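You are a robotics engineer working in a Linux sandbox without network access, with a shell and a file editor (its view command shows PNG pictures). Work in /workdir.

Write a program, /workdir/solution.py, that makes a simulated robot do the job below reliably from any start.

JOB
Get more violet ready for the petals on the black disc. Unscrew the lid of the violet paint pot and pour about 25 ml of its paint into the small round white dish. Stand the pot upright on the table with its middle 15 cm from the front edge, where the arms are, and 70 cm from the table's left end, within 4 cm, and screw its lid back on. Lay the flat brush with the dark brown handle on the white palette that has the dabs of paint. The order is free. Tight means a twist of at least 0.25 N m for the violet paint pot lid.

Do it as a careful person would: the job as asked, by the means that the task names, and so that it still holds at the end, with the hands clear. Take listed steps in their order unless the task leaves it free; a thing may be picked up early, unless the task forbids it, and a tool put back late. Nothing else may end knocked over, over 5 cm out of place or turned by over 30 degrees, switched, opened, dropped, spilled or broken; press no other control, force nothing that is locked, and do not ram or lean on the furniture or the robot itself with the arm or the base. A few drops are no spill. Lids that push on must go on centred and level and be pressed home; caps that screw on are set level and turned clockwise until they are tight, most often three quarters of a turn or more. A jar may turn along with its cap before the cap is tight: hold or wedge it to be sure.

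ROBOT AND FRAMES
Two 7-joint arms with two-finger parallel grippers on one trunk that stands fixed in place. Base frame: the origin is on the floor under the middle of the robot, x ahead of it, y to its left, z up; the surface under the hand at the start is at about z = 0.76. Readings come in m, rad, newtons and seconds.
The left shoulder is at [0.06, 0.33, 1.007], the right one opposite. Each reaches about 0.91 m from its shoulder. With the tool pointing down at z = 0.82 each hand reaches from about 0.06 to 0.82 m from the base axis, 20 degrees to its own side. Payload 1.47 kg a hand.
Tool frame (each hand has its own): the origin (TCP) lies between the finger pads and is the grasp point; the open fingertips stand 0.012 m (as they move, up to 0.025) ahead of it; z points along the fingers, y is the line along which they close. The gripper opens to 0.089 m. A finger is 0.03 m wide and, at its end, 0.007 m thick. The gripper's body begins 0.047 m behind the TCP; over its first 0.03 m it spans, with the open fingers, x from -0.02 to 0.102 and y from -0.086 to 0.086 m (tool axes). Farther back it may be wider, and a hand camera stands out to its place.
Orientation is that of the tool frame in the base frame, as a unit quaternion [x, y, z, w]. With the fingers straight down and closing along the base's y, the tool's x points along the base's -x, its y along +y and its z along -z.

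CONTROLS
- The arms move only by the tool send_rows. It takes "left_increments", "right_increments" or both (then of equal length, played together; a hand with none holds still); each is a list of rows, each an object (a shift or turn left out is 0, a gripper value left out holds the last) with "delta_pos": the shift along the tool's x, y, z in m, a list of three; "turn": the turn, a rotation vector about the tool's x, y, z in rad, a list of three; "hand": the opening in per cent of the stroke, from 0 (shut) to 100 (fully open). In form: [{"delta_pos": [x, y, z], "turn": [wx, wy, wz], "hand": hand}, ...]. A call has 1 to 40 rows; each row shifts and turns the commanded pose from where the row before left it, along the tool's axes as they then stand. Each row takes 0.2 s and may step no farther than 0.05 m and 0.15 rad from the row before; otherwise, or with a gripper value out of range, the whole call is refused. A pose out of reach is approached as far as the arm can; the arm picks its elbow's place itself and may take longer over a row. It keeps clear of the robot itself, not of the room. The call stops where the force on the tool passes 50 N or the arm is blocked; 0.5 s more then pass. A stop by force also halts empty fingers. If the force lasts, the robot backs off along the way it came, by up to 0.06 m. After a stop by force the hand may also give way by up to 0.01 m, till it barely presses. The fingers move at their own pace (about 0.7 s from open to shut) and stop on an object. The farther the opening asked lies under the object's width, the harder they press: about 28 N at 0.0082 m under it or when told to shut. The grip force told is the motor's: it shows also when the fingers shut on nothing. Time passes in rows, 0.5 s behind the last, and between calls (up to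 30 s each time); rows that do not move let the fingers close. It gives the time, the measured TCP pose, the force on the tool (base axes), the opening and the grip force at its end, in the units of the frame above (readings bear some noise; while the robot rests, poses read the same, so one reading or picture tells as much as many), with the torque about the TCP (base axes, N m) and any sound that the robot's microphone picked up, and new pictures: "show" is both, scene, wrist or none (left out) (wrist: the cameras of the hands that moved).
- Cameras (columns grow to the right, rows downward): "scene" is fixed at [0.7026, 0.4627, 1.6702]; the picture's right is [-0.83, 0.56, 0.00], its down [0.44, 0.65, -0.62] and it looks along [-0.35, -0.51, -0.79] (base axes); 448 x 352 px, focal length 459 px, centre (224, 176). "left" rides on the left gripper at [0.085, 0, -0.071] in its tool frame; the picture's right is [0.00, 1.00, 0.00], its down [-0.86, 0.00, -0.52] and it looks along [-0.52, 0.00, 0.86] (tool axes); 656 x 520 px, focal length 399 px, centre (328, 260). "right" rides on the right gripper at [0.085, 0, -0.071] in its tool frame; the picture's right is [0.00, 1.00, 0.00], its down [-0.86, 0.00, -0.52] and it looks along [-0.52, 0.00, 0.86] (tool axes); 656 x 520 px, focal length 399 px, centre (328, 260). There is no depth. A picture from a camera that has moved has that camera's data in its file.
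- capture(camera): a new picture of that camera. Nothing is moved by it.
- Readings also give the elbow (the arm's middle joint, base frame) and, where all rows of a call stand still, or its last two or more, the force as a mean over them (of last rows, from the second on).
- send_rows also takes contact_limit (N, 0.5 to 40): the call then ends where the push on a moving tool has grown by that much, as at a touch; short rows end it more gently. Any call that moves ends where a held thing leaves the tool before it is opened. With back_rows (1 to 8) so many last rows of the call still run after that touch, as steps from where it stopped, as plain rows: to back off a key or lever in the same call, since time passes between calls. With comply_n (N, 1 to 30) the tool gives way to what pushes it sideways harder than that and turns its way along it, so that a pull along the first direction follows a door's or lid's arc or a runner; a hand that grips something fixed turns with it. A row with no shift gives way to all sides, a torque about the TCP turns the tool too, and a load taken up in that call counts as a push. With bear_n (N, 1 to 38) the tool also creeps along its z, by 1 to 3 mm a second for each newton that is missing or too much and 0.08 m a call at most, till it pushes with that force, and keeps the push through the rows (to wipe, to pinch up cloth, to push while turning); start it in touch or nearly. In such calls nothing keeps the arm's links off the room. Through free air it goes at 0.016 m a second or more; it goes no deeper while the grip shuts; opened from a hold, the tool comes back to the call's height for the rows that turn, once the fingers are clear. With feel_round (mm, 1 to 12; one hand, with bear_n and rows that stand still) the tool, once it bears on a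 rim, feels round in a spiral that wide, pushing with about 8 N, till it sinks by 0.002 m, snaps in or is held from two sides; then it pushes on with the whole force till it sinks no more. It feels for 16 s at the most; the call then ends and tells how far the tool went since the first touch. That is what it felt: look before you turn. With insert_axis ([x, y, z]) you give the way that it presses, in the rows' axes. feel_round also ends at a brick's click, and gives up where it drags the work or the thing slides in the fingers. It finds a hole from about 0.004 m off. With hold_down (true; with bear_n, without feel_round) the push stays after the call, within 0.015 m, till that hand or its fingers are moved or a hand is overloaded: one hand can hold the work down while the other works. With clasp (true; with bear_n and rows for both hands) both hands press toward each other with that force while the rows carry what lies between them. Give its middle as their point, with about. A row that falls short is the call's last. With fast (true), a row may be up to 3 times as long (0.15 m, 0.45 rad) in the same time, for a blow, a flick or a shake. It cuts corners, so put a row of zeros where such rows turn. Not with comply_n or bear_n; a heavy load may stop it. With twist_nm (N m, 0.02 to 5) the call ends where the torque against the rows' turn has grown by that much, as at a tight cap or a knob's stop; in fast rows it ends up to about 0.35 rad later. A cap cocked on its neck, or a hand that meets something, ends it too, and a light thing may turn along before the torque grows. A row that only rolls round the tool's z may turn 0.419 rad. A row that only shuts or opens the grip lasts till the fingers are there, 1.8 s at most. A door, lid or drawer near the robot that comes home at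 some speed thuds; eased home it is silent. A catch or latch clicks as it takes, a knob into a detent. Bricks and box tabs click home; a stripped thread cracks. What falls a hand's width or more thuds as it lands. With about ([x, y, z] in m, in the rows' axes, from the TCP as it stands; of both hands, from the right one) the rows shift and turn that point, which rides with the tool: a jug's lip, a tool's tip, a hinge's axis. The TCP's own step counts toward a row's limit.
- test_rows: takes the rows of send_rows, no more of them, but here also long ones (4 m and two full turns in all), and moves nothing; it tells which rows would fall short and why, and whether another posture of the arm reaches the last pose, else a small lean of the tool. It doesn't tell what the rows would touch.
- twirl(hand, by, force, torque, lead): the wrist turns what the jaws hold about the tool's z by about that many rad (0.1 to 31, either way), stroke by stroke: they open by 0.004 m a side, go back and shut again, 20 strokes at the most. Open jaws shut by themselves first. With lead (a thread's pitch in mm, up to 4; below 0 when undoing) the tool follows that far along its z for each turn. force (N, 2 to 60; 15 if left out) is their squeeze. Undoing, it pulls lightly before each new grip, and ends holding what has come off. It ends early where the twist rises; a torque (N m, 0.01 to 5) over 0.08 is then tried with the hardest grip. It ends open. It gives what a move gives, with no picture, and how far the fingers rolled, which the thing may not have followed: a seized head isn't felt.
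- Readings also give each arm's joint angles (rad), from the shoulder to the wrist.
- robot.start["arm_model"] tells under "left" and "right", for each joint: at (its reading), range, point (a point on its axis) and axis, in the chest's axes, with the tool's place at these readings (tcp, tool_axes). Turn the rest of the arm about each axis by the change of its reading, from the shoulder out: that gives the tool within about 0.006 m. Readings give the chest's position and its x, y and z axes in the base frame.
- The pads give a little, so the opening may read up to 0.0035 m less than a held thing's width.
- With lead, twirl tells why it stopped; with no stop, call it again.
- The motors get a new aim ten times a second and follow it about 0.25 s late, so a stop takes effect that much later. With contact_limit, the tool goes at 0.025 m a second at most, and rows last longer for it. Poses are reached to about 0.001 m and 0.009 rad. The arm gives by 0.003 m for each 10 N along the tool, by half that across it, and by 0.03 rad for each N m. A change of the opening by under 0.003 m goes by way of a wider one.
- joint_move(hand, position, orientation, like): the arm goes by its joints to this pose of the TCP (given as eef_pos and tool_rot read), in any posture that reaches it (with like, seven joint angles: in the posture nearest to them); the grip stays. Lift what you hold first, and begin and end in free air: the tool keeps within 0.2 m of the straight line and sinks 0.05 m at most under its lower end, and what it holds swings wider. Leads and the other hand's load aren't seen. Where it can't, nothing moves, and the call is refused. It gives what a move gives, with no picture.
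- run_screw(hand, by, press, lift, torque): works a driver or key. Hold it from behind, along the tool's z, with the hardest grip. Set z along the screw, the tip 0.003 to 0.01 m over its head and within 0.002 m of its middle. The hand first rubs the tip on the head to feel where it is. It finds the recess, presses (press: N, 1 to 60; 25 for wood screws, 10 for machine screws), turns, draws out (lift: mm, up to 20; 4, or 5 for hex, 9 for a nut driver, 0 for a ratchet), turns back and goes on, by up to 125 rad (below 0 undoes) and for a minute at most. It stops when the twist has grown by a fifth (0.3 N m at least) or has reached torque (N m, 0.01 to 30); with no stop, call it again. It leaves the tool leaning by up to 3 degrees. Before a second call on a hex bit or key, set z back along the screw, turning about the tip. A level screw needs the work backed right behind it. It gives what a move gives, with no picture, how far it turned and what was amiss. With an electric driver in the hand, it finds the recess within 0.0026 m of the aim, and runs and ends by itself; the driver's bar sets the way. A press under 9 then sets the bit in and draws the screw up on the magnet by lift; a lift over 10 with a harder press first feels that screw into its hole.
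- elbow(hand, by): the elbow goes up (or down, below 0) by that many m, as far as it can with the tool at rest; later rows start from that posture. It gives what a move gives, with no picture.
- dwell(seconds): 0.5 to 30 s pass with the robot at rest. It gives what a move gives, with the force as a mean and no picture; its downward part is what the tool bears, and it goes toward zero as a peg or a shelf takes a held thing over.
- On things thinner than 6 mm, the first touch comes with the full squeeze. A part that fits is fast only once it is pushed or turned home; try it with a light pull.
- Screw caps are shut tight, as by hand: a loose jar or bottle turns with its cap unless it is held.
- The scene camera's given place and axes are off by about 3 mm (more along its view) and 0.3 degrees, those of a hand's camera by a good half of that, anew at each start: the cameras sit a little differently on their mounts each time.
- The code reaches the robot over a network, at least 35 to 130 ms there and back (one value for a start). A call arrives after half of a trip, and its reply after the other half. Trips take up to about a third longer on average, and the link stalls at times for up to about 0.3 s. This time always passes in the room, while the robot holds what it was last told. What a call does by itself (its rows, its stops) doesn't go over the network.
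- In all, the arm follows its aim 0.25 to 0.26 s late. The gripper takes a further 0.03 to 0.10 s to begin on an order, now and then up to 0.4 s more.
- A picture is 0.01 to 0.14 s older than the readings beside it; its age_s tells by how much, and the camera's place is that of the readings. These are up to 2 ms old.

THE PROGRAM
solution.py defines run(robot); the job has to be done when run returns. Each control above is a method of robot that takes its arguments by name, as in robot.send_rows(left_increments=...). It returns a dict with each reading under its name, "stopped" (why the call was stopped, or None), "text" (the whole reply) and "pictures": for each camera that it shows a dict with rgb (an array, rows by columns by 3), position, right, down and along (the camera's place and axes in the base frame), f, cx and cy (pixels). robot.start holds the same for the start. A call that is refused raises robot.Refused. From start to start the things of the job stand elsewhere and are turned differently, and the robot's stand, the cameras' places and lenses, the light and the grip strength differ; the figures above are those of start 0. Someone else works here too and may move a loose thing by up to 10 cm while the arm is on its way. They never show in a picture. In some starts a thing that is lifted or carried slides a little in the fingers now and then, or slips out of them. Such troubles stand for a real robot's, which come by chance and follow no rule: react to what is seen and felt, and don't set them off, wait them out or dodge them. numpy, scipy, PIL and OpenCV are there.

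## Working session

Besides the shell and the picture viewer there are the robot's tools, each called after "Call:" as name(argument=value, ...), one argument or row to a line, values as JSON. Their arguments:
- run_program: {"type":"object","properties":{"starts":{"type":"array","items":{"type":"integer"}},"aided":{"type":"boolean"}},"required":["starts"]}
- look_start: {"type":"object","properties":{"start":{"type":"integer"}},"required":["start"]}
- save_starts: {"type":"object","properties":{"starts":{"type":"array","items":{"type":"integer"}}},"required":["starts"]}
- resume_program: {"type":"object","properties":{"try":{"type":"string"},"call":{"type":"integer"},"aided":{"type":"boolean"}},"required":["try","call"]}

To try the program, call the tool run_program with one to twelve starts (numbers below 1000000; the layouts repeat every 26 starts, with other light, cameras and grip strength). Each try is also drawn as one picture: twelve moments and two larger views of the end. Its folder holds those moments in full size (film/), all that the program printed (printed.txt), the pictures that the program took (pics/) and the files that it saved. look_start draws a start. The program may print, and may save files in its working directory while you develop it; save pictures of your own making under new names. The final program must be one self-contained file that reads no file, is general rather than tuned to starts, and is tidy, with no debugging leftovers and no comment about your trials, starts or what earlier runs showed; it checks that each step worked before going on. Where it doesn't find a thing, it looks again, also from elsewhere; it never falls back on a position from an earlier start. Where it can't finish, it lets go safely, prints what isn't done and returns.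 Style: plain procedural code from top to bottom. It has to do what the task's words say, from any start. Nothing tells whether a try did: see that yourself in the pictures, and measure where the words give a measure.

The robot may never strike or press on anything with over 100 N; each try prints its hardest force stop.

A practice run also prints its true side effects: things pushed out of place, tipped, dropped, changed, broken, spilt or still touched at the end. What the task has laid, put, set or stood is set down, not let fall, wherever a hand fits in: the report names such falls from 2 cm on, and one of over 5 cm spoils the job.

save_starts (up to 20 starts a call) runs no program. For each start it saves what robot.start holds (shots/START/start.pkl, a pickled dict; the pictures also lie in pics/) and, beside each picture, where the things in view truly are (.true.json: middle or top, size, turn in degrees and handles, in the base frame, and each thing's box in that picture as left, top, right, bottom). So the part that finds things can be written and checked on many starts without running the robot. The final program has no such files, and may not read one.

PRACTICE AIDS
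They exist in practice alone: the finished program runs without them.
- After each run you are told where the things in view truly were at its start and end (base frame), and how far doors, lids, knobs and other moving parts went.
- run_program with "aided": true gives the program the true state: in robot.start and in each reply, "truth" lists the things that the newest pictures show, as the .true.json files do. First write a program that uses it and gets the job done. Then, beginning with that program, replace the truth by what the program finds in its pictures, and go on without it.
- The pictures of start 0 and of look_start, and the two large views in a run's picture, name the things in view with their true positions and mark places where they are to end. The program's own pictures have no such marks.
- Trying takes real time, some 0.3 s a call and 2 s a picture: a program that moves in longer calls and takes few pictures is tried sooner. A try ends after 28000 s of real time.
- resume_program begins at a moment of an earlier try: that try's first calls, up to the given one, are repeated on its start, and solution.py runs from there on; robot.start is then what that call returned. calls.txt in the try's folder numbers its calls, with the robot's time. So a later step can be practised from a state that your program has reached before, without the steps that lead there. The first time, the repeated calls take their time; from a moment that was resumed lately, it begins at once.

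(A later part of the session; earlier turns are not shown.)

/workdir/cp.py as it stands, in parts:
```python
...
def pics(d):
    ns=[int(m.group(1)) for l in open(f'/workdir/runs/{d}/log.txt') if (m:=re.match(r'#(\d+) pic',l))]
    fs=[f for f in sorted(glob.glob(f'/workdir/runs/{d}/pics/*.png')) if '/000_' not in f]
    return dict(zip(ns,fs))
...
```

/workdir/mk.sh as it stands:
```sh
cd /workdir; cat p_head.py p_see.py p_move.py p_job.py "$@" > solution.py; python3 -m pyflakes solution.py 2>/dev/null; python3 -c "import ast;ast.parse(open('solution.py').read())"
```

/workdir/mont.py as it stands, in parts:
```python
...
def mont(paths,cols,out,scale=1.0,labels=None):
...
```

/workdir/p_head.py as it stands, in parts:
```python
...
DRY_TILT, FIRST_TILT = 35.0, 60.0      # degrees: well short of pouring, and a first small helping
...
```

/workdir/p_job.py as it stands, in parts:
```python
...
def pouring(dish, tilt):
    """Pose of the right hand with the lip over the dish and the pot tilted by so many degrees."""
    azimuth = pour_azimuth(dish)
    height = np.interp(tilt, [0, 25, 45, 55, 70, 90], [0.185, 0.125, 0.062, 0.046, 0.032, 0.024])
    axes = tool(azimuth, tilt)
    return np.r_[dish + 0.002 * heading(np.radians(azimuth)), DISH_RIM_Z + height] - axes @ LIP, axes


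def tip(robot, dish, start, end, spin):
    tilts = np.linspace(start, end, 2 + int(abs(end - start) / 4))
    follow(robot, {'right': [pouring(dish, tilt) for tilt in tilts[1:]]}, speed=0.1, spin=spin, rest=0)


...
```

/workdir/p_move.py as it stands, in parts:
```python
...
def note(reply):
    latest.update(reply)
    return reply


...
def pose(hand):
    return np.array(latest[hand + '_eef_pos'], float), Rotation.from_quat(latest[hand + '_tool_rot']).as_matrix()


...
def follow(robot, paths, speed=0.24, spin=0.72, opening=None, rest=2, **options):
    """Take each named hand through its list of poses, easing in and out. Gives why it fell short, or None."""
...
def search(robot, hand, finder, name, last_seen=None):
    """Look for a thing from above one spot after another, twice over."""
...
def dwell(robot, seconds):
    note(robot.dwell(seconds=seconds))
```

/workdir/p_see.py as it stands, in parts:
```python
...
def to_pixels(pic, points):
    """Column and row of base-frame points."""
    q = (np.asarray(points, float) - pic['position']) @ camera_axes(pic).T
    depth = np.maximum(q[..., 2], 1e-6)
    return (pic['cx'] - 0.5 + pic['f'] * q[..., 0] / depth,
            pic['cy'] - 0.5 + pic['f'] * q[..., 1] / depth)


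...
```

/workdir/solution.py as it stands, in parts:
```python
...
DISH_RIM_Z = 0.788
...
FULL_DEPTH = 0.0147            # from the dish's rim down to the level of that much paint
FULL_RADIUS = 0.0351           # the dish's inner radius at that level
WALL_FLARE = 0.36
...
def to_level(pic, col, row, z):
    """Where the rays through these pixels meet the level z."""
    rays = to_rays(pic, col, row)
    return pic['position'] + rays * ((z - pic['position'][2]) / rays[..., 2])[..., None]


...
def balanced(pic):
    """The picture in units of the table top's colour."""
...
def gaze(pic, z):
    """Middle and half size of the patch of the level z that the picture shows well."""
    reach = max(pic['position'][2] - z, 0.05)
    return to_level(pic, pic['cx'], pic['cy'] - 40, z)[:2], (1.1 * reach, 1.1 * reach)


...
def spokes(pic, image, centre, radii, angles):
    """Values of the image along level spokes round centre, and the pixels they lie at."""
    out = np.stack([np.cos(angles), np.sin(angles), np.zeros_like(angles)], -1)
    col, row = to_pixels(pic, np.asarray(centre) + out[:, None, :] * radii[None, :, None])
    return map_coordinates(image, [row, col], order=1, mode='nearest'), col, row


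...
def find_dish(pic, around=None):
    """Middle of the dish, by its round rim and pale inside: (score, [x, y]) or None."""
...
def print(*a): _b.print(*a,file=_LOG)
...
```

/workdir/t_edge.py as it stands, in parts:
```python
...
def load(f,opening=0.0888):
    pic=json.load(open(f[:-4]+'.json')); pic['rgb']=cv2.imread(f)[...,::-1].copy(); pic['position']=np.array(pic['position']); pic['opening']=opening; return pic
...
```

```bash
cd /workdir && cat cp.py mont.py; ls runs/021_start101; head -5 runs/021_start101/calls.txt; grep -n 'dwell' runs/021_start101/calls.txt | head; sed -n 1,30p t_edge.py
```

```text
# pictures by call number: python3 cp.py run_start n1 n2 ... -> file names
import sys,glob,re
def pics(d):
    ns=[int(m.group(1)) for l in open(f'/workdir/runs/{d}/log.txt') if (m:=re.match(r'#(\d+) pic',l))]
    fs=[f for f in sorted(glob.glob(f'/workdir/runs/{d}/pics/*.png')) if '/000_' not in f]
    return dict(zip(ns,fs))
if __name__=='__main__':
    p=pics(sys.argv[1]); print(' '.join(p[int(n)] for n in sys.argv[2:]))
import sys,numpy as np,cv2
def mont(paths,cols,out,scale=1.0,labels=None):
    ims=[]
    for i,p in enumerate(paths):
        im=cv2.imread(p) if isinstance(p,str) else p
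        im=cv2.resize(im,None,fx=scale,fy=scale,interpolation=cv2.INTER_AREA if scale<1 else cv2.INTER_CUBIC)
        cv2.putText(im,labels[i] if labels else (p[-28:] if isinstance(p,str) else str(i)),(3,14),cv2.FONT_HERSHEY_SIMPLEX,0.45,(0,0,255),1)
        ims.append(im)
    h=max(i.shape[0] for i in ims);w=max(i.shape[1] for i in ims)
    rows=(len(ims)+cols-1)//cols
    M=np.zeros((rows*h,cols*w,3),np.uint8)
    for k,im in enumerate(ims):
        M[k//cols*h:k//cols*h+im.shape[0],k%cols*w:k%cols*w+im.shape[1]]=im
    cv2.imwrite(out,M)
if __name__=='__main__':
    mont(sys.argv[4:],int(sys.argv[2]),sys.argv[1],float(sys.argv[3]))
calls.txt
film
film.png
log.txt
pics
printed.txt
solution.py
1 3.8 s send_rows
2 3.9 s capture
3 4.1 s capture
4 5.9 s send_rows
5 6.0 s capture
88:88 242.9 s dwell
90:90 246.5 s dwell
95:95 258.5 s dwell
97:97 262.0 s dwell
102:102 274.6 s dwell
104:104 278.2 s dwell
import re,glob,json,sys,os
exec(open('p_head.py').read()+open('p_see.py').read()+open('p_move.py').read()+open('p_job.py').read())
import data
def load(f,opening=0.0888):
    pic=json.load(open(f[:-4]+'.json')); pic['rgb']=cv2.imread(f)[...,::-1].copy(); pic['position']=np.array(pic['position']); pic['opening']=opening; return pic
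N=int(os.environ.get('N',4))
def one(d):
    s=int(d.split('start')[1]); T=data.truth(s)['craft table']; c=T.get('top') or T.get('middle')
    fs=[f for f in sorted(glob.glob(d+'/pics/*.png')) if '/000_' not in f and 'scene' not in f][:N]
    out=[]
    for fn,tr in ((front_edge,c[0]-0.4),(left_end,c[1]+0.8)):
        r=[fn(load(f)) for f in fs]
        out.append(' '.join('-' if v is None else '%.0f/%.0f'%((v[0]-tr)*1e3,v[1]*1e3) for v in r))
    return d.split('/')[-1].replace('start','')+' F '+out[0]+' | E '+out[1]
if __name__=='__main__':
    from multiprocessing import Pool
    ds=sorted(d for r in sys.argv[1:] for d in glob.glob(f'/workdir/runs/{r}_start*'))
    print('\n'.join(Pool(4).map(one,ds)))
```

```bash
cd /workdir && cat > t_gauge.py <<'E'
import sys,re
from t_edge import *
import cp
from mont import mont
ims=[];lab=[]
for d in sys.argv[1:]:
    P=cp.pics(d); L=open(f'runs/{d}/log.txt').read().split('\n')
    for i,l in enumerate(L):
        if 'paint_in_dish' in l:
            n=int(re.match(r'#(\d+)',L[i-2]).group(1)); pic=load(P[n])
            dish=np.array([float(v) for v in re.search(r'\[(.*)\]',L[i-1]).group(1).split()])
            c,r=to_pixels(pic,[*dish,0.78]); c,r=int(c),int(r)
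            ims.append(cv2.imread(P[n])[max(r-85,0):r+85,c-85:c+85]); lab.append(d[-3:]+' '+l.split('->')[1][:6])
mont(ims,6,'v/a.png',1.4,lab)
E
python3 t_gauge.py 021_start101 021_start103 018_start79 018_start82 018_start96 021_start106
```

```text
(no output)
```

View /workdir/v/a.png

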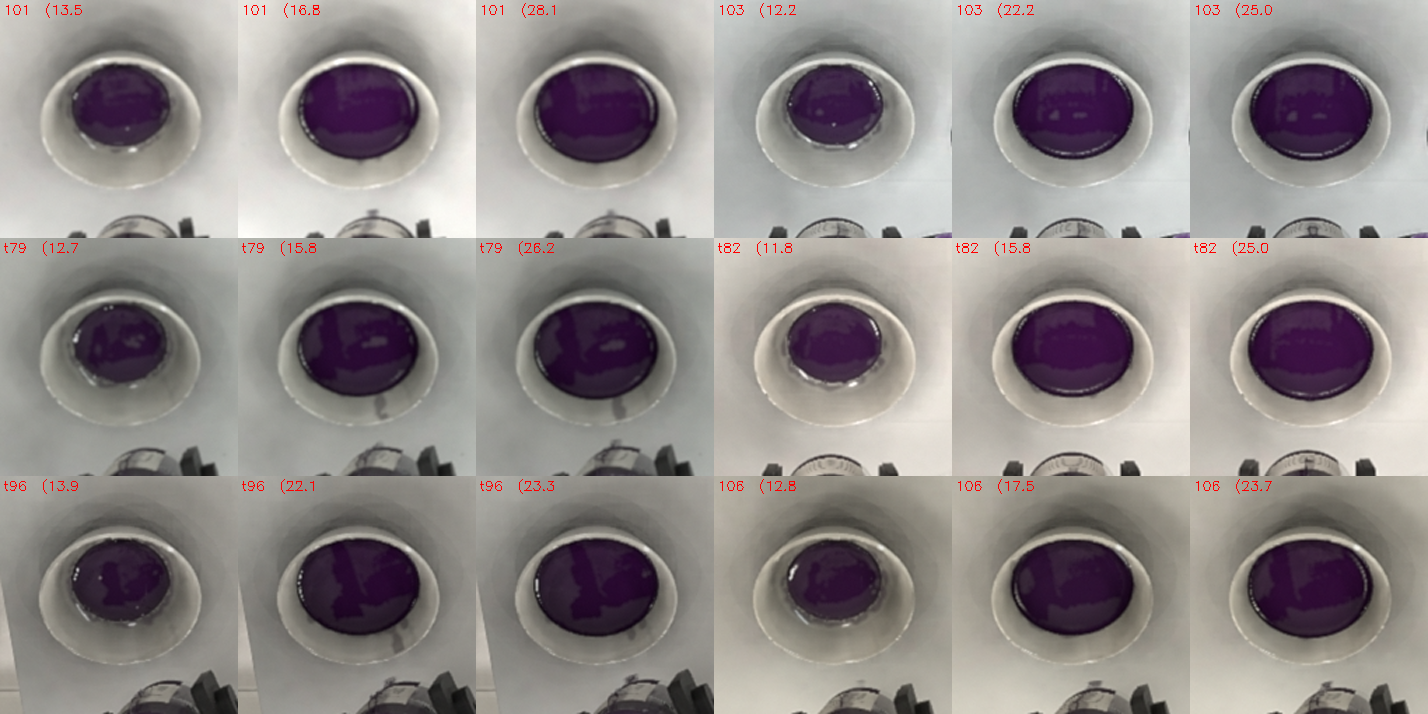

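```bash
cd /workdir && ls runs | tr '\n' ' '; grep -l 'dwell' runs/00*/solution.py; for f in $(grep -l 'dwell' runs/00[3-8]*/solution.py); do d=$(dirname $f); echo == $d; grep -n -i 'dwell\|mass\|weigh' $f | head -12; grep -i 'mass\|weigh\|mean\| g$' $d/printed.txt | cut -c1-200 | head -24; done
```

```text
003_start1 004_start1 005_start1 006_start0 006_start10 006_start11 006_start12 006_start2 006_start3 006_start4 006_start5 006_start6 006_start7 006_start8 006_start9 007_start1 007_start22 007_start6 007_start8 008_start1 008_start22 008_start6 008_start8 009_start42 009_start50 009_start51 009_start52 010_start43 010_start46 010_start56 010_start59 011_start46 012_start46 013_start60 013_start61 013_start62 013_start63 013_start64 013_start65 013_start66 013_start67 014_start46 014_start50 014_start68 014_start69 014_start70 014_start71 014_start72 014_start73 015_start70 016_start70 017_start46 018_start74 018_start75 018_start76 018_start77 018_start78 018_start79 018_start80 018_start81 018_start82 018_start83 018_start84 018_start96 019_start80 020_start80 021_start101 021_start103 021_start104 021_start106 021_start109 021_start122 021_start85 021_start86 021_start87 021_start88 021_start89 021_start92 runs/003_start1/solution.py
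runs/004_start1/solution.py
runs/005_start1/solution.py
runs/007_start1/solution.py
runs/007_start22/solution.py
runs/007_start6/solution.py
runs/007_start8/solution.py
runs/008_start1/solution.py
runs/008_start22/solution.py
runs/008_start6/solution.py
runs/008_start8/solution.py
runs/009_start42/solution.py
runs/009_start50/solution.py
runs/009_start51/solution.py
runs/009_start52/solution.py
== runs/003_start1
61:        r=upd(robot.dwell(seconds=s)); print(s,r['right_wrist_force'],r['right_torque'],r['left_wrist_force'])
== runs/004_start1
66:        r=upd(robot.dwell(seconds=s)); print(s,r['right_wrist_force'],r['right_torque'],r['left_wrist_force'])
73:        r=upd(robot.dwell(seconds=s)); print(s,r['right_wrist_force'],r['right_torque'],r['left_wrist_force'])
left_mean force: [0.02, -0.05, -0.01]
right_mean force: [-0.05, 0.0, -0.01]
== runs/005_start1
54:def weigh(robot,s=10):
55:    r=upd(robot.dwell(seconds=s)); print('  weigh',s,r['right_mean force'],r['left_mean force'],r['right_torque'])
57:    upd(robot.dwell(seconds=0.5))
61:    weigh(robot,30); weigh(robot,30)
73:        weigh(robot,20)
77:    weigh(robot,30);weigh(robot,30)
  weigh 30 [-0.05, 0.04, -0.01] [-0.02, 0.01, -0.1] [0.03, -0.01, -0.01]
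  weigh 30 [-0.01, 0.0, 0.0] [0.0, -0.02, -0.02] [-0.02, 0.0, -0.03]
  weigh 20 [0.03, 0.07, 0.06] [-0.01, 0.05, -0.05] [0.01, 0.01, 0.02]
  weigh 20 [-0.05, 0.08, -0.01] [0.01, -0.03, -0.1] [0.0, -0.02, -0.02]
  weigh 20 [-0.01, -0.04, 0.04] [0.05, -0.01, -0.06] [-0.03, -0.05, 0.0]
  weigh 20 [0.06, -0.05, -0.02] [-0.03, 0.04, -0.11] [-0.02, -0.01, 0.05]
  weigh 20 [0.03, -0.03, 0.02] [0.0, -0.01, -0.04] [0.0, 0.01, -0.05]
  weigh 20 [0.01, -0.03, -0.02] [-0.05, -0.04, -0.06] [0.03, 0.02, 0.01]
  weigh 20 [-0.02, -0.07, 0.01] [0.0, 0.01, -0.01] [-0.01, 0.0, 0.0]
  weigh 20 [0.03, 0.05, 0.05] [0.03, 0.01, -0.03] [-0.01, 0.0, 0.01]
  weigh 20 [0.03, 0.01, 0.03] [-0.03, 0.03, -0.05] [0.01, 0.03, -0.02]
  weigh 30 [0.03, -0.05, -0.02] [-0.05, -0.04, -0.07] [0.01, 0.0, 0.01]
  weigh 30 [-0.01, -0.01, 0.0] [0.03, -0.01, -0.12] [0.01, -0.01, -0.02]
== runs/007_start1
67:def weigh(robot,s=10):
68:    r=upd(robot.dwell(seconds=s)); print(f"[{r['t']:.1f}|{time.time()-T0:.0f}]  weigh",s,'R',r['right_mean force'],'L',r['left_mean force'])
84:        weigh(robot,2); log('touch','right')
94:    for i in range(4): weigh(robot,30)
98:    weigh(robot,2)
100:    weigh(robot,2)
103:    weigh(robot,5)
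114:        weigh(robot,1.5)
124:    weigh(robot,1); cap(robot,'left')
132:    for i in range(4): weigh(robot,30)
== runs/007_start22
67:def weigh(robot,s=10):
68:    r=upd(robot.dwell(seconds=s)); print(f"[{r['t']:.1f}|{time.time()-T0:.0f}]  weigh",s,'R',r['right_mean force'],'L',r['left_mean force'])
84:        weigh(robot,2); log('touch','right')
94:    for i in range(4): weigh(robot,30)
98:    weigh(robot,2)
100:    weigh(robot,2)
103:    weigh(robot,5)
114:        weigh(robot,1.5)
124:    weigh(robot,1); cap(robot,'left')
132:    for i in range(4): weigh(robot,30)
== runs/007_start6
67:def weigh(robot,s=10):
68:    r=upd(robot.dwell(seconds=s)); print(f"[{r['t']:.1f}|{time.time()-T0:.0f}]  weigh",s,'R',r['right_mean force'],'L',r['left_mean force'])
84:        weigh(robot,2); log('touch','right')
94:    for i in range(4): weigh(robot,30)
98:    weigh(robot,2)
100:    weigh(robot,2)
103:    weigh(robot,5)
114:        weigh(robot,1.5)
124:    weigh(robot,1); cap(robot,'left')
132:    for i in range(4): weigh(robot,30)
== runs/007_start8
67:def weigh(robot,s=10):
68:    r=upd(robot.dwell(seconds=s)); print(f"[{r['t']:.1f}|{time.time()-T0:.0f}]  weigh",s,'R',r['right_mean force'],'L',r['left_mean force'])
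84:        weigh(robot,2); log('touch','right')
94:    for i in range(4): weigh(robot,30)
98:    weigh(robot,2)
100:    weigh(robot,2)
103:    weigh(robot,5)
114:        weigh(robot,1.5)
124:    weigh(robot,1); cap(robot,'left')
132:    for i in range(4): weigh(robot,30)
== runs/008_start1
67:def weigh(robot,s=10):
68:    r=upd(robot.dwell(seconds=s)); print(f"[{r['t']:.1f}|{time.time()-T0:.0f}]  weigh",s,'R',r['right_mean force'],'L',r['left_mean force'])
87:    for i in range(10): weigh(robot,30)
103:        weigh(robot,1.5)
133:    for i in range(14): weigh(robot,30)
== runs/008_start22
67:def weigh(robot,s=10):
68:    r=upd(robot.dwell(seconds=s)); print(f"[{r['t']:.1f}|{time.time()-T0:.0f}]  weigh",s,'R',r['right_mean force'],'L',r['left_mean force'])
87:    for i in range(10): weigh(robot,30)
103:        weigh(robot,1.5)
133:    for i in range(14): weigh(robot,30)
== runs/008_start6
67:def weigh(robot,s=10):
68:    r=upd(robot.dwell(seconds=s)); print(f"[{r['t']:.1f}|{time.time()-T0:.0f}]  weigh",s,'R',r['right_mean force'],'L',r['left_mean force'])
87:    for i in range(10): weigh(robot,30)
103:        weigh(robot,1.5)
133:    for i in range(14): weigh(robot,30)
== runs/008_start8
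67:def weigh(robot,s=10):
68:    r=upd(robot.dwell(seconds=s)); print(f"[{r['t']:.1f}|{time.time()-T0:.0f}]  weigh",s,'R',r['right_mean force'],'L',r['left_mean force'])
87:    for i in range(10): weigh(robot,30)
103:        weigh(robot,1.5)
133:    for i in range(14): weigh(robot,30)
```

```bash
cd /workdir && sed -n 60,140p runs/008_start1/solution.py; cut -c1-130 runs/008_start1/printed.txt | head -70; ls runs/008_start1
```

```text
        if t['name'] in keys: print('   T',t['name'],t['centre'],t['yaw'],t['tilt'],t['foot_top_z'])
POT='violet paint pot';LID='violet paint pot lid';DISH='mixing dish';BRUSH='brown flat brush';PAL='paint palette'
def cap(robot,*cams):
    for c in cams:
        r=upd(robot.capture(camera=c))
    show_truth(r,POT,LID,DISH,BRUSH,PAL)
    return r
def weigh(robot,s=10):
    r=upd(robot.dwell(seconds=s)); print(f"[{r['t']:.1f}|{time.time()-T0:.0f}]  weigh",s,'R',r['right_mean force'],'L',r['left_mean force'])
def look(robot,h,D,dist,az,pitch,tag):
    R=tool(az,pitch)
    d=np.array([-0.22,0,0.975]); d/=np.linalg.norm(d)
    cam=D-dist*(R@d)
    r=move(robot,h,cam-R@[0.085,0,-0.071],R,show='wrist',still=3); print('   PIC',tag)
def run(robot):
    upd(robot.start)
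    moves(robot,{'left':([0.34,0.20,1.15],tool(0,108)),'right':([0.36,-0.15,1.10],tool(0,100))},show='wrist')
    P=np.array(TR[POT]['centre']); D=np.array(TR[DISH]['centre'])
    final,off={-100:(60,[0,0]),173:(64,[0.003,0]),76:(68,[0,0.003]),31:(80,[-0.003,-0.003])}[int(TR[DISH]['yaw'])]
    move(robot,'right',[0.40,-0.15,1.05],tool(0,90),hand=100)
    roll(robot,'right',np.radians(270))
    moves(robot,{'right':([0.42,0.02,0.95],tool(90,0)),'left':([P[0],P[1],0.92],tool(0))},show='wrist')
    P=np.array(TR[POT]['centre'])
    move(robot,'left',[P[0],P[1],0.838],tool(0),hand=75,step=0.025,still=3)
    grip(robot,'left',0)
    move(robot,'left',[P[0],P[1],0.953],tool(0),step=0.03)
    move(robot,'left',[0.42,0.13,0.953],tool(0),step=0.03,still=3,show='wrist')
    for i in range(10): weigh(robot,30)
    move(robot,'right',[0.42,0.03,0.902],tool(90,0),show='wrist')
    move(robot,'right',[0.42,0.13,0.902],tool(90,0),step=0.03,still=3)
    grip(robot,'right',0)
    r=upd(robot.twirl(hand='left',by=-12,force=40,lead=-3)); log('twirl','left')
    pl,Rl=pose('left'); pr,Rr=pose('right')
    r=move(robot,'left',pl+[0,0,0.04],Rl,step=0.02,show='wrist'); cap(robot,'right')
    def at(th,z):
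        R=tool(90,th)
        return np.array([D[0],D[1]-0.005,z])-R@np.array([-0.044,0,0.019]),R
    moves(robot,{'right':at(0,0.946),'left':([0.40,0.13,1.03],tool(-90,90))},step=0.03)
    move(robot,'left',[D[0],D[1]+0.075,0.97],tool(-90,80),show='wrist')
    for th,z in [(25,0.895),(48,0.84)]:
        r=move(robot,'right',*at(th,z),step=0.02,ang=0.1,still=0)
    r=move(robot,'right',*at(final,0.818),step=0.02,ang=0.04,still=0)
    for i in range(4):
        weigh(robot,1.5)
        cap(robot,'left')
    cap(robot,'right')
    for th,z in [(45,0.845),(25,0.895),(0,0.946)]:
        move(robot,'right',*at(th,z),step=0.03,ang=0.14,still=0)
    cap(robot,'left')
    move(robot,'left',pl+[0,0,0.06],Rl)
    r=move(robot,'right',pr,Rr,step=0.03,still=3,show='wrist')
    off=np.r_[off,0]
    r=move(robot,'left',pl+off+[0,0,0.04],Rl,step=0.02,show='wrist',still=3); show_truth(r,POT,LID)
    r=move(robot,'left',pl+off+[0,0,0.005],Rl,step=0.02,still=3)
    r=upd(robot.send_rows(left_increments=[{}]*3,bear_n=8,feel_round=6,show='wrist')); log('feel','left',pl,Rl); show_truth(r,POT,LID)
    print(r.keys())
    for i in range(2):
        r=upd(robot.twirl(hand='left',by=12,force=30,torque=0.45,lead=3)); log('twirl','left')
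        cap(robot,'left')
    p,R=pose('left')
    move(robot,'left',[pr[0],pr[1],0.953],R,step=0.01,still=3)
    grip(robot,'left',0)
    grip(robot,'right',100)
    move(robot,'right',[0.42,0.03,0.902],tool(90,0),show='wrist')
    move(robot,'right',[0.42,-0.1,1.05],tool(90,90))
    move(robot,'left',[0.42,0.13,0.86],R,step=0.025)
    move(robot,'left',[0.42,0.13,0.830],R,step=0.004,contact_limit=3)
    grip(robot,'left',80)
    r=move(robot,'left',[0.42,0.13,0.92],R,show='wrist'); show_truth(r,POT,LID)
    P=np.array(TR[POT]['centre'])
    move(robot,'left',[P[0],P[1],0.838],R,hand=75,step=0.025,still=3)
    grip(robot,'left',0)
    move(robot,'left',[P[0],P[1],0.9],R,step=0.03,still=3)
    for i in range(14): weigh(robot,30)
    move(robot,'left',[P[0],P[1],0.85],R,step=0.025)
    move(robot,'left',[P[0],P[1],0.830],R,step=0.004,contact_limit=3)
    grip(robot,'left',80)
    move(robot,'left',[0.42,0.13,0.95],R)
    move(robot,'left',[0.36,0.35,1.1],R)
    D=np.array([D[0],D[1],0.775])
    for dist,az,pitch in [(0.2,90,103),(0.2,90,60),(0.2,150,60),(0.2,90,135)]:
calls.txt
film
film.png
log.txt
pics
printed.txt
solution.py
```

```bash
cd /workdir && cat > t_g2.py <<'E'
import sys,re,pickle
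from t_edge import *
import cp
def series(d):
    P=cp.pics(d); L=open(f'runs/{d}/log.txt').read().split('\n'); out=[]; tilt=60.
    src=open(f'runs/{d}/solution.py').read()
    last=None
    for i,l in enumerate(L):
        if l.startswith('#') and 'tip<pour' in l and last is not None:
            tilt+=min((24.5-last)/1.9,6.5); last=None
        if 'paint_in_dish' in l:
            n=int(re.match(r'#(\d+)',L[i-2]).group(1))
            last=float(re.search(r'\(([\d.]+)',l).group(1))
            out.append((tilt,last,'True' in l,P[n]))
    return out
if __name__=='__main__':
    D={}
    for d in sorted(glob.glob('runs/01[348]_start*')+glob.glob('runs/02[1-9]_start*')):
        d=d.split('/')[-1]; src=open(f'runs/{d}/solution.py').read()
        if 'ML_PER_DEGREE = 1.9' not in src or 'RUN_ON_ML = 0.5' not in src: print('skip',d); continue
        s=series(d)
        if s: D[d]=s
    pickle.dump(D,open('v/series.pkl','wb')); print(len(D))
E
python3 t_g2.py
cat > t_g3.py <<'E'
import pickle
from t_edge import *
D=pickle.load(open('v/series.pkl','rb'))
def one(item):
    d,s=item; rows=[]
    for tilt,r,ok,f in s:
        pic=load(f); dish=find_dish(pic,gaze(pic,0.788)[0])[1]
        if not ok: rows.append((tilt,r)); continue
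        green = cv2.GaussianBlur(balanced(pic)[..., 1], (0, 0), 0.5)
        away = np.arctan2(*(dish - pic['position'][:2])[::-1])
        angles, radii = away + np.radians(np.arange(-95, 96, 2.5)), np.linspace(0.024, 0.044, 101)
        values, col, row = spokes(pic, green, [*dish, DISH_RIM_Z - FULL_DEPTH], radii, angles)
        wall = np.percentile(values[:, 65:80], 60)
        edge = []
        for value, c, rr in zip(values - (wall + 0.15) / 2, col, row):
            rises = [k for k in np.nonzero((value[:-11] < 0) & (value[1:-10] >= 0))[0] if (value[k + 1:k + 11] > 0).all()]
            if rises:
                k = rises[-1] + value[rises[-1]] / (value[rises[-1]] - value[rises[-1] + 1])
                edge.append([np.interp(k, np.arange(len(c)), c), np.interp(k, np.arange(len(rr)), rr)])
        col,row=np.transpose(edge)
        reach=lambda dep: np.linalg.norm(to_level(pic, col, row, DISH_RIM_Z - dep)[:, :2] - dish, axis=1)
        a=least_squares(lambda v:reach(v[0])-v[1],[FULL_DEPTH, FULL_RADIUS], loss='cauchy', f_scale=2e-4, x_scale=1e-3).x
        b=least_squares(lambda v:reach(v[0])-FULL_RADIUS+WALL_FLARE*(v[0]-FULL_DEPTH),[FULL_DEPTH], loss='cauchy', f_scale=2e-4, x_scale=1e-3).x
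        ml=lambda dep:25+(FULL_DEPTH-dep)*np.pi*FULL_RADIUS**2*1e6
        rows.append((tilt,ml(a[0]),ml(b[0]),a[1]*1e3))
    return d,rows
if __name__=='__main__':
    from multiprocessing import Pool
    R=Pool(4).map(one,list(D.items()))
    for d,rows in R: print(d[4:].replace('start','').rjust(3),' | '.join(' '.join('%.1f'%v for v in r) for r in rows))
    pickle.dump(R,open('v/g3.pkl','wb'))
E
python3 t_g3.py
```

```text
39
 60 60.0 13.4 | 65.8 19.4 18.7 34.4 | 68.4 23.7 23.4 34.9
 61 60.0 12.8 | 66.2 20.1 19.0 34.4 | 68.4 24.1 24.0 35.0
 62 60.0 13.1 | 66.0 20.4 18.9 34.3 | 68.1 25.9 23.6 34.6
 63 60.0 12.9 | 66.1 20.4 19.0 34.3 | 68.2 24.9 23.2 34.7
 64 60.0 12.7 | 66.2 20.7 18.5 34.2 | 68.1 24.0 21.9 34.5
 65 60.0 14.0 | 65.5 19.3 20.3 34.8 | 68.2 24.0 25.8 35.5
 66 60.0 14.7 | 65.2 19.9 19.8 34.6 | 67.5 23.3 23.9 35.1
 67 60.0 12.8 | 66.2 19.6 18.4 34.3 | 68.5 23.5 22.3 34.7
 46 60.0 11.8 | 66.5 16.2 19.4 35.0 | 70.7 25.8 26.2 35.3
 50 60.0 13.1 | 66.0 18.5 19.0 34.6 | 69.0 23.2 24.3 35.2
 68 60.0 12.6 | 66.3 18.8 18.4 34.4 | 69.1 23.8 23.7 35.0
 69 60.0 12.8 | 66.1 20.4 19.4 34.4 | 68.2 24.2 24.3 35.1
 70 60.0 12.7 | 66.2 20.9 18.2 34.0 | 67.8 24.1 21.4 34.3
 71 60.0 12.4 | 66.3 19.1 19.5 34.6 | 69.2 23.9 24.4 35.1
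 72 60.0 12.5 | 66.3 17.6 20.5 35.1 | 70.0 24.0 26.7 35.7
 73 60.0 13.3 | 65.9 17.9 19.8 34.9 | 69.3 24.7 25.7 35.3
 74 60.0 14.0 | 65.5 18.4 18.9 34.6 | 68.7 26.1 25.6 35.1
 75 60.0 13.6 | 65.7 17.1 18.0 34.6 | 69.5 25.2 25.6 35.2
 76 60.0 12.7 | 66.2 20.5 19.5 34.4 | 68.3 24.5 23.2 34.7
 77 60.0 13.1 | 66.0 19.0 19.0 34.5 | 68.8 23.7 24.5 35.2
 78 60.0 13.2 | 65.9 18.6 18.8 34.6 | 68.9 24.8 24.4 35.0
 79 60.0 12.7 | 66.2 16.1 18.4 34.9 | 70.7 26.3 25.6 35.0
 81 60.0 11.9 | 66.5 18.8 16.8 34.0 | 69.2 24.2 22.5 34.6
 82 60.0 11.9 | 66.5 15.6 16.5 34.4 | 71.1 25.2 24.3 34.9
 83 60.0 13.2 | 65.9 19.0 19.3 34.6 | 68.7 24.3 24.0 34.9
 84 60.0 13.2 | 66.0 17.0 18.5 34.7 | 69.8 24.7 25.7 35.3
 96 60.0 14.0 | 65.5 22.1 19.7 34.2 | 66.8 23.4 22.3 34.7
101 60.0 13.5 | 65.8 16.6 17.6 34.6 | 69.8 28.3 26.1 34.8
103 60.0 12.3 | 66.4 22.1 18.5 33.9 | 67.6 25.1 21.6 34.2
104 60.0 14.8 | 65.1 20.1 18.9 34.3 | 67.3 24.6 23.7 34.8
106 60.0 12.9 | 66.1 17.5 19.4 34.9 | 69.8 23.8 25.0 35.3
109 60.0 13.8 | 65.6 18.1 19.4 34.8 | 68.9 24.7 25.2 35.2
122 60.0 13.1 | 66.0 21.5 19.2 34.2 | 67.5 24.5 22.4 34.5
 85 60.0 12.6 | 66.3 17.9 17.1 34.2 | 69.5 25.3 24.2 34.9
 86 60.0 13.7 | 65.7 20.2 19.5 34.5 | 67.8 23.5 22.7 34.8
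 87 60.0 12.6 | 66.2 21.8 20.0 34.3 | 67.6 26.1 24.6 34.8
 88 60.0 13.3 | 65.9 21.5 18.4 34.1 | 67.4 24.4 22.2 34.5
 89 60.0 13.6 | 65.7 20.6 19.2 34.3 | 67.7 24.4 23.7 34.9
 92 60.0 14.0 | 65.5 20.1 20.1 34.7 | 67.7 25.2 24.4 34.9
```

```bash
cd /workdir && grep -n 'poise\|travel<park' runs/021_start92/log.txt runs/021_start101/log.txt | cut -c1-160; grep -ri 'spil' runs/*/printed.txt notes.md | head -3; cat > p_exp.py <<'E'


def run(robot):
    note(robot.start)
    dish = np.array([0.44, -0.03])
    follow(robot, {'right': [pouring(dish, 5), pouring(dish, DRY_TILT)]}, speed=0.15, spin=0.4, rest=0)
    for steepest in (60, 65.5, 67.7):
        tip(robot, dish, DRY_TILT, steepest - 9, 0.45)
        tip(robot, dish, steepest - 9, steepest, 0.17)
        dwell(robot, 5.5)
        tip(robot, dish, steepest, steepest - 12, 0.5)
        dwell(robot, 1.5)
        tip(robot, dish, steepest - 12, DRY_TILT, 0.45)
    tip(robot, dish, DRY_TILT, 0, 0.5)
E
sh mk.sh p_exp.py p_dev.py
```

```text
runs/021_start92/log.txt:88:#54 [156|248] travel<park L[0.3361, 0.4194, 1.101] az150 q4 2.20 q7 -0.48 w0.0664 F1
runs/021_start92/log.txt:89:#55 [159|258] poise<pour R[0.4366, -0.1845, 0.8564] az90 q4 2.44 q7 0.53 w0.0492 F2
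runs/021_start92/log.txt:90:#56 [165|288] travel<poise L[0.4354, -0.0656, 0.9748] az-90 q4 1.86 q7 2.31 w0.0888 F0
runs/021_start92/log.txt:120:#79 [216|794] travel<park L[0.3409, 0.4205, 1.0984] az150 q4 2.20 q7 -0.51 w0.0888 F1
runs/021_start92/log.txt:122:#81 [220|817] travel<park L[0.3392, 0.4202, 1.0995] az150 q4 2.20 q7 -0.52 w0.0888 F1
runs/021_start92/log.txt:163:#109 [313|990] travel<park L[0.3374, 0.4197, 1.1023] az150 q4 2.20 q7 -0.54 w0.0886 F1
runs/021_start101/log.txt:128:#81 [218|350] travel<park L[0.342, 0.4199, 1.1009] az150 q4 2.14 q7 -0.05 w0.0668 F1
runs/021_start101/log.txt:129:#82 [222|366] poise<pour R[0.3987, -0.2662, 0.8565] az100 q4 2.36 q7 0.26 w0.0478 F1
runs/021_start101/log.txt:130:#83 [230|425] travel<poise L[0.3909, -0.138, 1.0233] az-86 q4 1.58 q7 -3.06 w0.0889 F1
runs/021_start101/log.txt:131:#84 [233|440] travel<poise L[0.3909, -0.1475, 0.9778] az-90 q4 1.62 q7 -3.05 w0.0889 F1
runs/021_start101/log.txt:161:#107 [289|934] travel<park L[0.3435, 0.4078, 1.0957] az144 q4 2.09 q7 0.23 w0.0889 F1
runs/021_start101/log.txt:162:#108 [291|939] travel<park L[0.343, 0.4212, 1.0993] az150 q4 2.08 q7 0.27 w0.0889 F0
runs/021_start101/log.txt:164:#110 [294|950] travel<park L[0.3404, 0.42, 1.0991] az150 q4 2.08 q7 0.29 w0.0889 F0
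runs/021_start101/log.txt:206:#139 [384|1083] travel<park L[0.3422, 0.4207, 1.098] az150 q4 2.11 q7 0.15 w0.0886 F2
```

Call:
resume_program(
  try="021_start92",
  call=54,
)

```text
start 92: the program ran to its end; ended at 208 s after 20 calls; force stops 0; side effects: spilled 24 ml or g; violet pot is still touched; something was spilt; picture: runs/022_start92/film.png
truly, at the start (base frame, m): violet paint pot middle [0.47, 0.15, 0.795], turned -90.0 degrees; mixing dish middle [0.439, -0.145, 0.774], turned 133.0 degrees; craft table top [0.638, -0.05, 0.76], turned -90.0 degrees; brown flat brush middle [0.74, -0.092, 0.765], turned 121.0 degrees; paint palette middle [0.644, -0.247, 0.765], turned -89.0 degrees; violet paint pot lid middle [0.47, 0.15, 0.827], turned -90.0 degrees; turntable plate middle [0.65, 0.28, 0.801], turned to -0.0 degrees (shut 0.0, open 360.0); painting turntable middle [0.65, 0.28, 0.776], turned -90.0 degrees; yellow wide brush middle [0.61, 0.409, 0.765], turned 3.0 degrees; paint rag middle [0.587, -0.466, 0.761], its own corners [[0.506, -0.399, 0.761], [0.525, -0.546, 0.763], [0.667, -0.532, 0.767], [0.654, -0.386, 0.762]], 100% lying open; half-painted disc middle [0.696, -0.069, 0.761], turned 12.0 degrees; brown flat brush bristles middle [0.695, -0.018, 0.766], turned to 0.2 degrees (shut 0.0, open 65.0)
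truly, at the end (base frame, m): violet paint pot middle [0.44, -0.047, 0.94], turned -90.0 degrees; mixing dish middle [0.439, -0.145, 0.774], turned 133.0 degrees; craft table top [0.638, -0.05, 0.76], turned -90.0 degrees; brown flat brush middle [0.641, -0.26, 0.766], turned 0.0 degrees; paint palette middle [0.644, -0.247, 0.765], turned -89.0 degrees; violet paint pot lid middle [0.471, 0.15, 0.766], turned -138.0 degrees; half-painted disc middle [0.698, -0.068, 0.761], turned 12.0 degrees; bouquet disc middle [0.74, 0.085, 0.761], turned -90.0 degrees; brown flat brush bristles middle [0.727, -0.26, 0.767], turned to 0.2 degrees (shut 0.0, open 65.0); turntable plate middle [0.65, 0.28, 0.801], turned to -0.0 degrees (shut 0.0, open 360.0); painting turntable middle [0.65, 0.28, 0.776], turned -90.0 degrees; yellow wide brush middle [0.61, 0.409, 0.765], turned 3.0 degrees; old silver disc middle [0.59, 0.53, 0.761], turned -78.0 degrees; red liner brush middle [0.85, 0.018, 0.763], turned 86.0 degrees
truly, parts that move: turntable plate turns from 0 (shut) to 360 (open) degrees: -0 at the start, -0 to -0 on the way, -0 at the end; brown flat brush bristles turns from 0 (shut) to 65 (open) degrees: 0.2 at the start, 0.2 to 0.2 on the way, 0.2 at the end
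```

```bash
cd /workdir; grep -n 'travel<park' runs/021_start103/log.txt | head -1 | cut -c1-60; sed -i 's/(60, 65.5, 67.7)/(60, 66.43, 67.63)/; s/0.44, -0.03/0.40, 0.0/' p_exp.py; sh mk.sh p_exp.py p_dev.py
```

```text
88:#54 [154|252] travel<park L[0.3403, 0.4161, 1.0999] az152
```

Call:
resume_program(
  try="021_start103",
  call=54,
)

```text
start 103: the program ran to its end; ended at 206 s after 20 calls; force stops 0; side effects: spilled 24 ml or g; violet pot is still touched; something was spilt; picture: runs/023_start103/film.png
truly, at the start (base frame, m): violet paint pot middle [0.42, 0.25, 0.795], turned -90.0 degrees; mixing dish middle [0.56, 0.202, 0.774], turned 4.0 degrees; craft table top [0.588, 0.05, 0.76], turned -90.0 degrees; brown flat brush middle [0.69, 0.008, 0.765], turned 121.0 degrees; paint palette middle [0.594, -0.147, 0.765], turned -89.0 degrees; violet paint pot lid middle [0.42, 0.25, 0.827], turned -90.0 degrees; turntable plate middle [0.6, 0.38, 0.801], turned to -0.0 degrees (shut 0.0, open 360.0); painting turntable middle [0.6, 0.38, 0.776], turned -90.0 degrees; yellow wide brush middle [0.56, 0.509, 0.765], turned 3.0 degrees; yellow wide brush bristles middle [0.653, 0.514, 0.766], turned to 0.3 degrees (shut 0.0, open 65.0); old silver disc middle [0.54, 0.63, 0.761], turned -78.0 degrees; half-painted disc middle [0.646, 0.031, 0.761], turned 12.0 degrees; brown flat brush bristles middle [0.645, 0.082, 0.766], turned to 0.2 degrees (shut 0.0, open 65.0); bouquet disc middle [0.69, 0.185, 0.761], turned -90.0 degrees; stirring stick middle [0.77, 0.385, 0.761], turned -82.0 degrees
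truly, at the end (base frame, m): violet paint pot middle [0.401, -0.014, 0.935], turned -90.0 degrees; mixing dish middle [0.56, 0.202, 0.774], turned 4.0 degrees; craft table top [0.588, 0.05, 0.76], turned -90.0 degrees; brown flat brush middle [0.587, -0.165, 0.766], turned 2.0 degrees; paint palette middle [0.594, -0.147, 0.765], turned -89.0 degrees; half-painted disc middle [0.648, 0.032, 0.761], turned 12.0 degrees; violet paint pot lid middle [0.418, 0.25, 0.766], turned -67.0 degrees; brown flat brush bristles middle [0.673, -0.161, 0.767], turned to 0.2 degrees (shut 0.0, open 65.0); bouquet disc middle [0.69, 0.185, 0.761], turned -90.0 degrees; turntable plate middle [0.6, 0.38, 0.801], turned to -0.0 degrees (shut 0.0, open 360.0); paint rag middle [0.537, -0.366, 0.761], its own corners [[0.456, -0.299, 0.761], [0.475, -0.446, 0.763], [0.617, -0.431, 0.767], [0.604, -0.286, 0.762]], 100% lying open; yellow wide brush middle [0.56, 0.509, 0.765], turned 3.0 degrees; rinse jar middle [0.67, -0.315, 0.805], turned -90.0 degrees; blue round brush middle [0.805, -0.068, 0.764], turned -87.0 degrees; old silver disc middle [0.54, 0.63, 0.761], turned -78.0 degrees
truly, parts that move: turntable plate turns from 0 (shut) to 360 (open) degrees: -0 at the start, -0 to -0 on the way, -0 at the end; yellow wide brush bristles turns from 0 (shut) to 65 (open) degrees: 0.3 at the start, 0.3 to 0.3 on the way, 0.3 at the end; brown flat brush bristles turns from 0 (shut) to 65 (open) degrees: 0.2 at the start, 0.2 to 0.2 on the way, 0.2 at the end
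```

```bash
cd /workdir && sed -i 's/(60, 66.43, 67.63)/(60, 65.79, 69.82)/; s/0.40, 0.0/0.44, -0.03/' p_exp.py; sh mk.sh p_exp.py p_dev.py
```

```text
(no output)
```

Call:
resume_program(
  try="021_start101",
  call=81,
)

```text
start 101: the program ran to its end; ended at 270 s after 20 calls; force stops 0; side effects: spilled 28 ml or g; violet pot is still touched; something was spilt; picture: runs/024_start101/film.png
truly, at the start (base frame, m): violet paint pot middle [0.47, 0.15, 0.795], turned -90.0 degrees; mixing dish middle [0.394, -0.226, 0.774], turned -139.0 degrees; craft table top [0.638, -0.05, 0.76], turned -90.0 degrees; brown flat brush middle [0.74, -0.092, 0.765], turned 121.0 degrees; paint palette middle [0.644, -0.247, 0.765], turned -89.0 degrees; violet paint pot lid middle [0.47, 0.15, 0.827], turned -90.0 degrees; half-painted disc middle [0.696, -0.069, 0.761], turned 12.0 degrees; brown flat brush bristles middle [0.695, -0.018, 0.766], turned to 0.2 degrees (shut 0.0, open 65.0); paint rag middle [0.587, -0.466, 0.761], its own corners [[0.506, -0.399, 0.761], [0.525, -0.546, 0.763], [0.667, -0.532, 0.767], [0.654, -0.386, 0.762]], 100% lying open; rinse jar middle [0.72, -0.415, 0.805], turned -90.0 degrees; turntable plate middle [0.65, 0.28, 0.801], turned to -0.0 degrees (shut 0.0, open 360.0)
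truly, at the end (base frame, m): violet paint pot middle [0.439, -0.045, 0.935], turned 103.0 degrees; mixing dish middle [0.394, -0.226, 0.774], turned -139.0 degrees; craft table top [0.638, -0.05, 0.76], turned -90.0 degrees; brown flat brush middle [0.651, -0.258, 0.766], turned 0.0 degrees; paint palette middle [0.644, -0.247, 0.765], turned -89.0 degrees; violet paint pot lid middle [0.471, 0.151, 0.766], turned -77.0 degrees; half-painted disc middle [0.697, -0.068, 0.761], turned 12.0 degrees; bouquet disc middle [0.74, 0.085, 0.761], turned -90.0 degrees; brown flat brush bristles middle [0.737, -0.258, 0.767], turned to 0.2 degrees (shut 0.0, open 65.0); turntable plate middle [0.65, 0.28, 0.801], turned to -0.0 degrees (shut 0.0, open 360.0); painting turntable middle [0.65, 0.28, 0.776], turned -90.0 degrees; yellow wide brush middle [0.61, 0.409, 0.765], turned 3.0 degrees; old silver disc middle [0.59, 0.53, 0.761], turned -78.0 degrees; red liner brush middle [0.85, 0.018, 0.763], turned 86.0 degrees
truly, parts that move: brown flat brush bristles turns from 0 (shut) to 65 (open) degrees: 0.2 at the start, 0.2 to 0.2 on the way, 0.2 at the end; turntable plate turns from 0 (shut) to 360 (open) degrees: -0 at the start, -0 to -0 on the way, -0 at the end
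```

```bash
cd /workdir && python3 - <<'E'
import pickle,re
D=pickle.load(open('v/series.pkl','rb'))
tab={}
for d in ['018_start82','018_start79','014_start72','021_start106','021_start85','018_start96']:
    l=[x for x in open(f'runs/{d}/log.txt') if 'travel<park' in x][0]
    n=int(l.split()[0][1:]); 
    dish=[x for x in open(f'runs/{d}/log.txt') if 'find_dish -> (' in x][0]
    pos=re.search(r'L\[(.*?)\]',l).group(1)
    print(d,n,[round(s[0],2) for s in D[d]],dish.strip(),pos)
    tab[tuple(float(v) for v in pos.split(','))]=[round(s[0],2) for s in D[d]]
s=open('p_exp.py').read()
s=s.replace("    for steepest in (60, 65.79, 69.82):", f"    tab = {tab}\n    tilts = tab[min(tab, key=lambda p: np.linalg.norm(pose('left')[0] - p))]\n    print(tilts)\n    for steepest in tilts:")
s=s.replace("0.44, -0.03","0.42, 0.02")
open('p_exp.py','w').write(s)
E
sh mk.sh p_exp.py p_dev.py
```

```text
018_start82 54 [60.0, 66.5, 71.06] find_dish -> (0.8280 [0.5424 0.1521]) 0.3403, 0.4188, 1.0999
018_start79 54 [60.0, 66.2, 70.73] find_dish -> (0.9903 [ 0.3665 -0.1   ]) 0.3406, 0.4193, 1.1006
014_start72 51 [60.0, 66.31, 69.95] find_dish -> (0.9107 [0.2357 0.0759]) 0.3402, 0.4193, 1.0989
021_start106 54 [60.0, 66.11, 69.77] find_dish -> (0.9292 [ 0.3662 -0.2457]) 0.3412, 0.4207, 1.1
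021_start85 54 [60.0, 66.26, 69.53] find_dish -> (1.0000 [0.3099 0.0634]) 0.3411, 0.4191, 1.0992
018_start96 54 [60.0, 65.53, 66.75] find_dish -> (0.9375 [ 0.3056 -0.0554]) 0.338, 0.4188, 1.0979
```

Call:
resume_program(
  try="018_start82",
  call=54,
)

```text
start 82: the program ran to its end; ended at 204 s after 20 calls; force stops 0; side effects: spilled 27 ml or g; violet pot is still touched; something was spilt; picture: runs/025_start82/film.png
truly, at the start (base frame, m): violet paint pot middle [0.42, 0.2, 0.795], turned -90.0 degrees; mixing dish middle [0.545, 0.154, 0.774], turned -24.0 degrees; craft table top [0.588, 0.0, 0.76], turned -90.0 degrees; brown flat brush middle [0.69, -0.042, 0.765], turned 121.0 degrees; paint palette middle [0.404, -0.15, 0.765], turned 132.0 degrees; violet paint pot lid middle [0.42, 0.2, 0.827], turned -90.0 degrees; turntable plate middle [0.6, 0.33, 0.801], turned to -0.0 degrees (shut 0.0, open 360.0); painting turntable middle [0.6, 0.33, 0.776], turned -90.0 degrees; yellow wide brush middle [0.56, 0.459, 0.765], turned 3.0 degrees; yellow wide brush bristles middle [0.653, 0.464, 0.766], turned to 0.3 degrees (shut 0.0, open 65.0); old silver disc middle [0.54, 0.58, 0.761], turned -78.0 degrees; half-painted disc middle [0.646, -0.019, 0.761], turned 12.0 degrees; bouquet disc middle [0.69, 0.135, 0.761], turned -90.0 degrees; brown flat brush bristles middle [0.645, 0.032, 0.766], turned to 0.2 degrees (shut 0.0, open 65.0); stirring stick middle [0.77, 0.335, 0.761], turned -82.0 degrees
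truly, at the end (base frame, m): violet paint pot middle [0.42, 0.003, 0.933], turned -92.0 degrees; mixing dish middle [0.545, 0.154, 0.774], turned -24.0 degrees; craft table top [0.588, 0.0, 0.76], turned -90.0 degrees; brown flat brush middle [0.385, -0.143, 0.766], turned 43.0 degrees; paint palette middle [0.404, -0.15, 0.765], turned 132.0 degrees; brown flat brush bristles middle [0.448, -0.085, 0.767], turned to 0.2 degrees (shut 0.0, open 65.0); violet paint pot lid middle [0.418, 0.201, 0.766], turned -79.0 degrees; half-painted disc middle [0.647, -0.018, 0.761], turned 12.0 degrees; bouquet disc middle [0.69, 0.135, 0.761], turned -90.0 degrees; turntable plate middle [0.6, 0.33, 0.801], turned to -0.0 degrees (shut 0.0, open 360.0); yellow wide brush middle [0.56, 0.459, 0.765], turned 3.0 degrees; painting turntable middle [0.6, 0.33, 0.776], turned -90.0 degrees; red liner brush middle [0.8, 0.068, 0.763], turned 86.0 degrees; old silver disc middle [0.54, 0.58, 0.761], turned -78.0 degrees; blue round brush middle [0.805, -0.119, 0.764], turned -87.0 degrees
truly, parts that move: turntable plate turns from 0 (shut) to 360 (open) degrees: -0 at the start, -0 to -0 on the way, -0 at the end; yellow wide brush bristles turns from 0 (shut) to 65 (open) degrees: 0.3 at the start, 0.3 to 0.3 on the way, 0.3 at the end; brown flat brush bristles turns from 0 (shut) to 65 (open) degrees: 0.2 at the start, 0.2 to 0.2 on the way, 0.2 at the end
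```

Call:
resume_program(
  try="014_start72",
  call=51,
)

```text
start 72: the program ran to its end; ended at 213 s after 20 calls; force stops 0; side effects: spilled 26 ml or g; violet pot is still touched; something was spilt; picture: runs/026_start72/film.png
truly, at the start (base frame, m): violet paint pot middle [0.42, 0.2, 0.795], turned -90.0 degrees; mixing dish middle [0.236, 0.079, 0.774], turned -25.0 degrees; craft table top [0.588, 0.0, 0.76], turned -90.0 degrees; brown flat brush middle [0.69, -0.042, 0.765], turned 121.0 degrees; paint palette middle [0.594, -0.197, 0.765], turned -89.0 degrees; violet paint pot lid middle [0.42, 0.2, 0.827], turned -90.0 degrees; turntable plate middle [0.6, 0.33, 0.801], turned to -0.0 degrees (shut 0.0, open 360.0); painting turntable middle [0.6, 0.33, 0.776], turned -90.0 degrees; yellow wide brush middle [0.56, 0.459, 0.765], turned 3.0 degrees; yellow wide brush bristles middle [0.653, 0.464, 0.766], turned to 0.3 degrees (shut 0.0, open 65.0); old silver disc middle [0.54, 0.58, 0.761], turned -78.0 degrees; half-painted disc middle [0.646, -0.019, 0.761], turned 12.0 degrees; brown flat brush bristles middle [0.645, 0.032, 0.766], turned to 0.2 degrees (shut 0.0, open 65.0); bouquet disc middle [0.69, 0.135, 0.761], turned -90.0 degrees
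truly, at the end (base frame, m): violet paint pot middle [0.42, 0.004, 0.938], turned -90.0 degrees; mixing dish middle [0.236, 0.079, 0.774], turned -25.0 degrees; craft table top [0.588, 0.0, 0.76], turned -90.0 degrees; brown flat brush middle [0.584, -0.209, 0.766], turned 0.0 degrees; paint palette middle [0.594, -0.197, 0.765], turned -89.0 degrees; violet paint pot lid middle [0.421, 0.198, 0.766], turned -78.0 degrees; half-painted disc middle [0.647, -0.019, 0.761], turned 12.0 degrees; bouquet disc middle [0.69, 0.135, 0.761], turned -90.0 degrees; brown flat brush bristles middle [0.67, -0.209, 0.767], turned to 0.2 degrees (shut 0.0, open 65.0); turntable plate middle [0.6, 0.33, 0.801], turned to -0.0 degrees (shut 0.0, open 360.0); yellow wide brush middle [0.56, 0.459, 0.765], turned 3.0 degrees; painting turntable middle [0.6, 0.33, 0.776], turned -90.0 degrees; red liner brush middle [0.8, 0.068, 0.763], turned 86.0 degrees; old silver disc middle [0.54, 0.58, 0.761], turned -78.0 degrees; blue round brush middle [0.805, -0.119, 0.764], turned -87.0 degrees
truly, parts that move: turntable plate turns from 0 (shut) to 360 (open) degrees: -0 at the start, -0 to -0 on the way, -0 at the end; yellow wide brush bristles turns from 0 (shut) to 65 (open) degrees: 0.3 at the start, 0.3 to 0.3 on the way, 0.3 at the end; brown flat brush bristles turns from 0 (shut) to 65 (open) degrees: 0.2 at the start, 0.2 to 0.2 on the way, 0.2 at the end
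```

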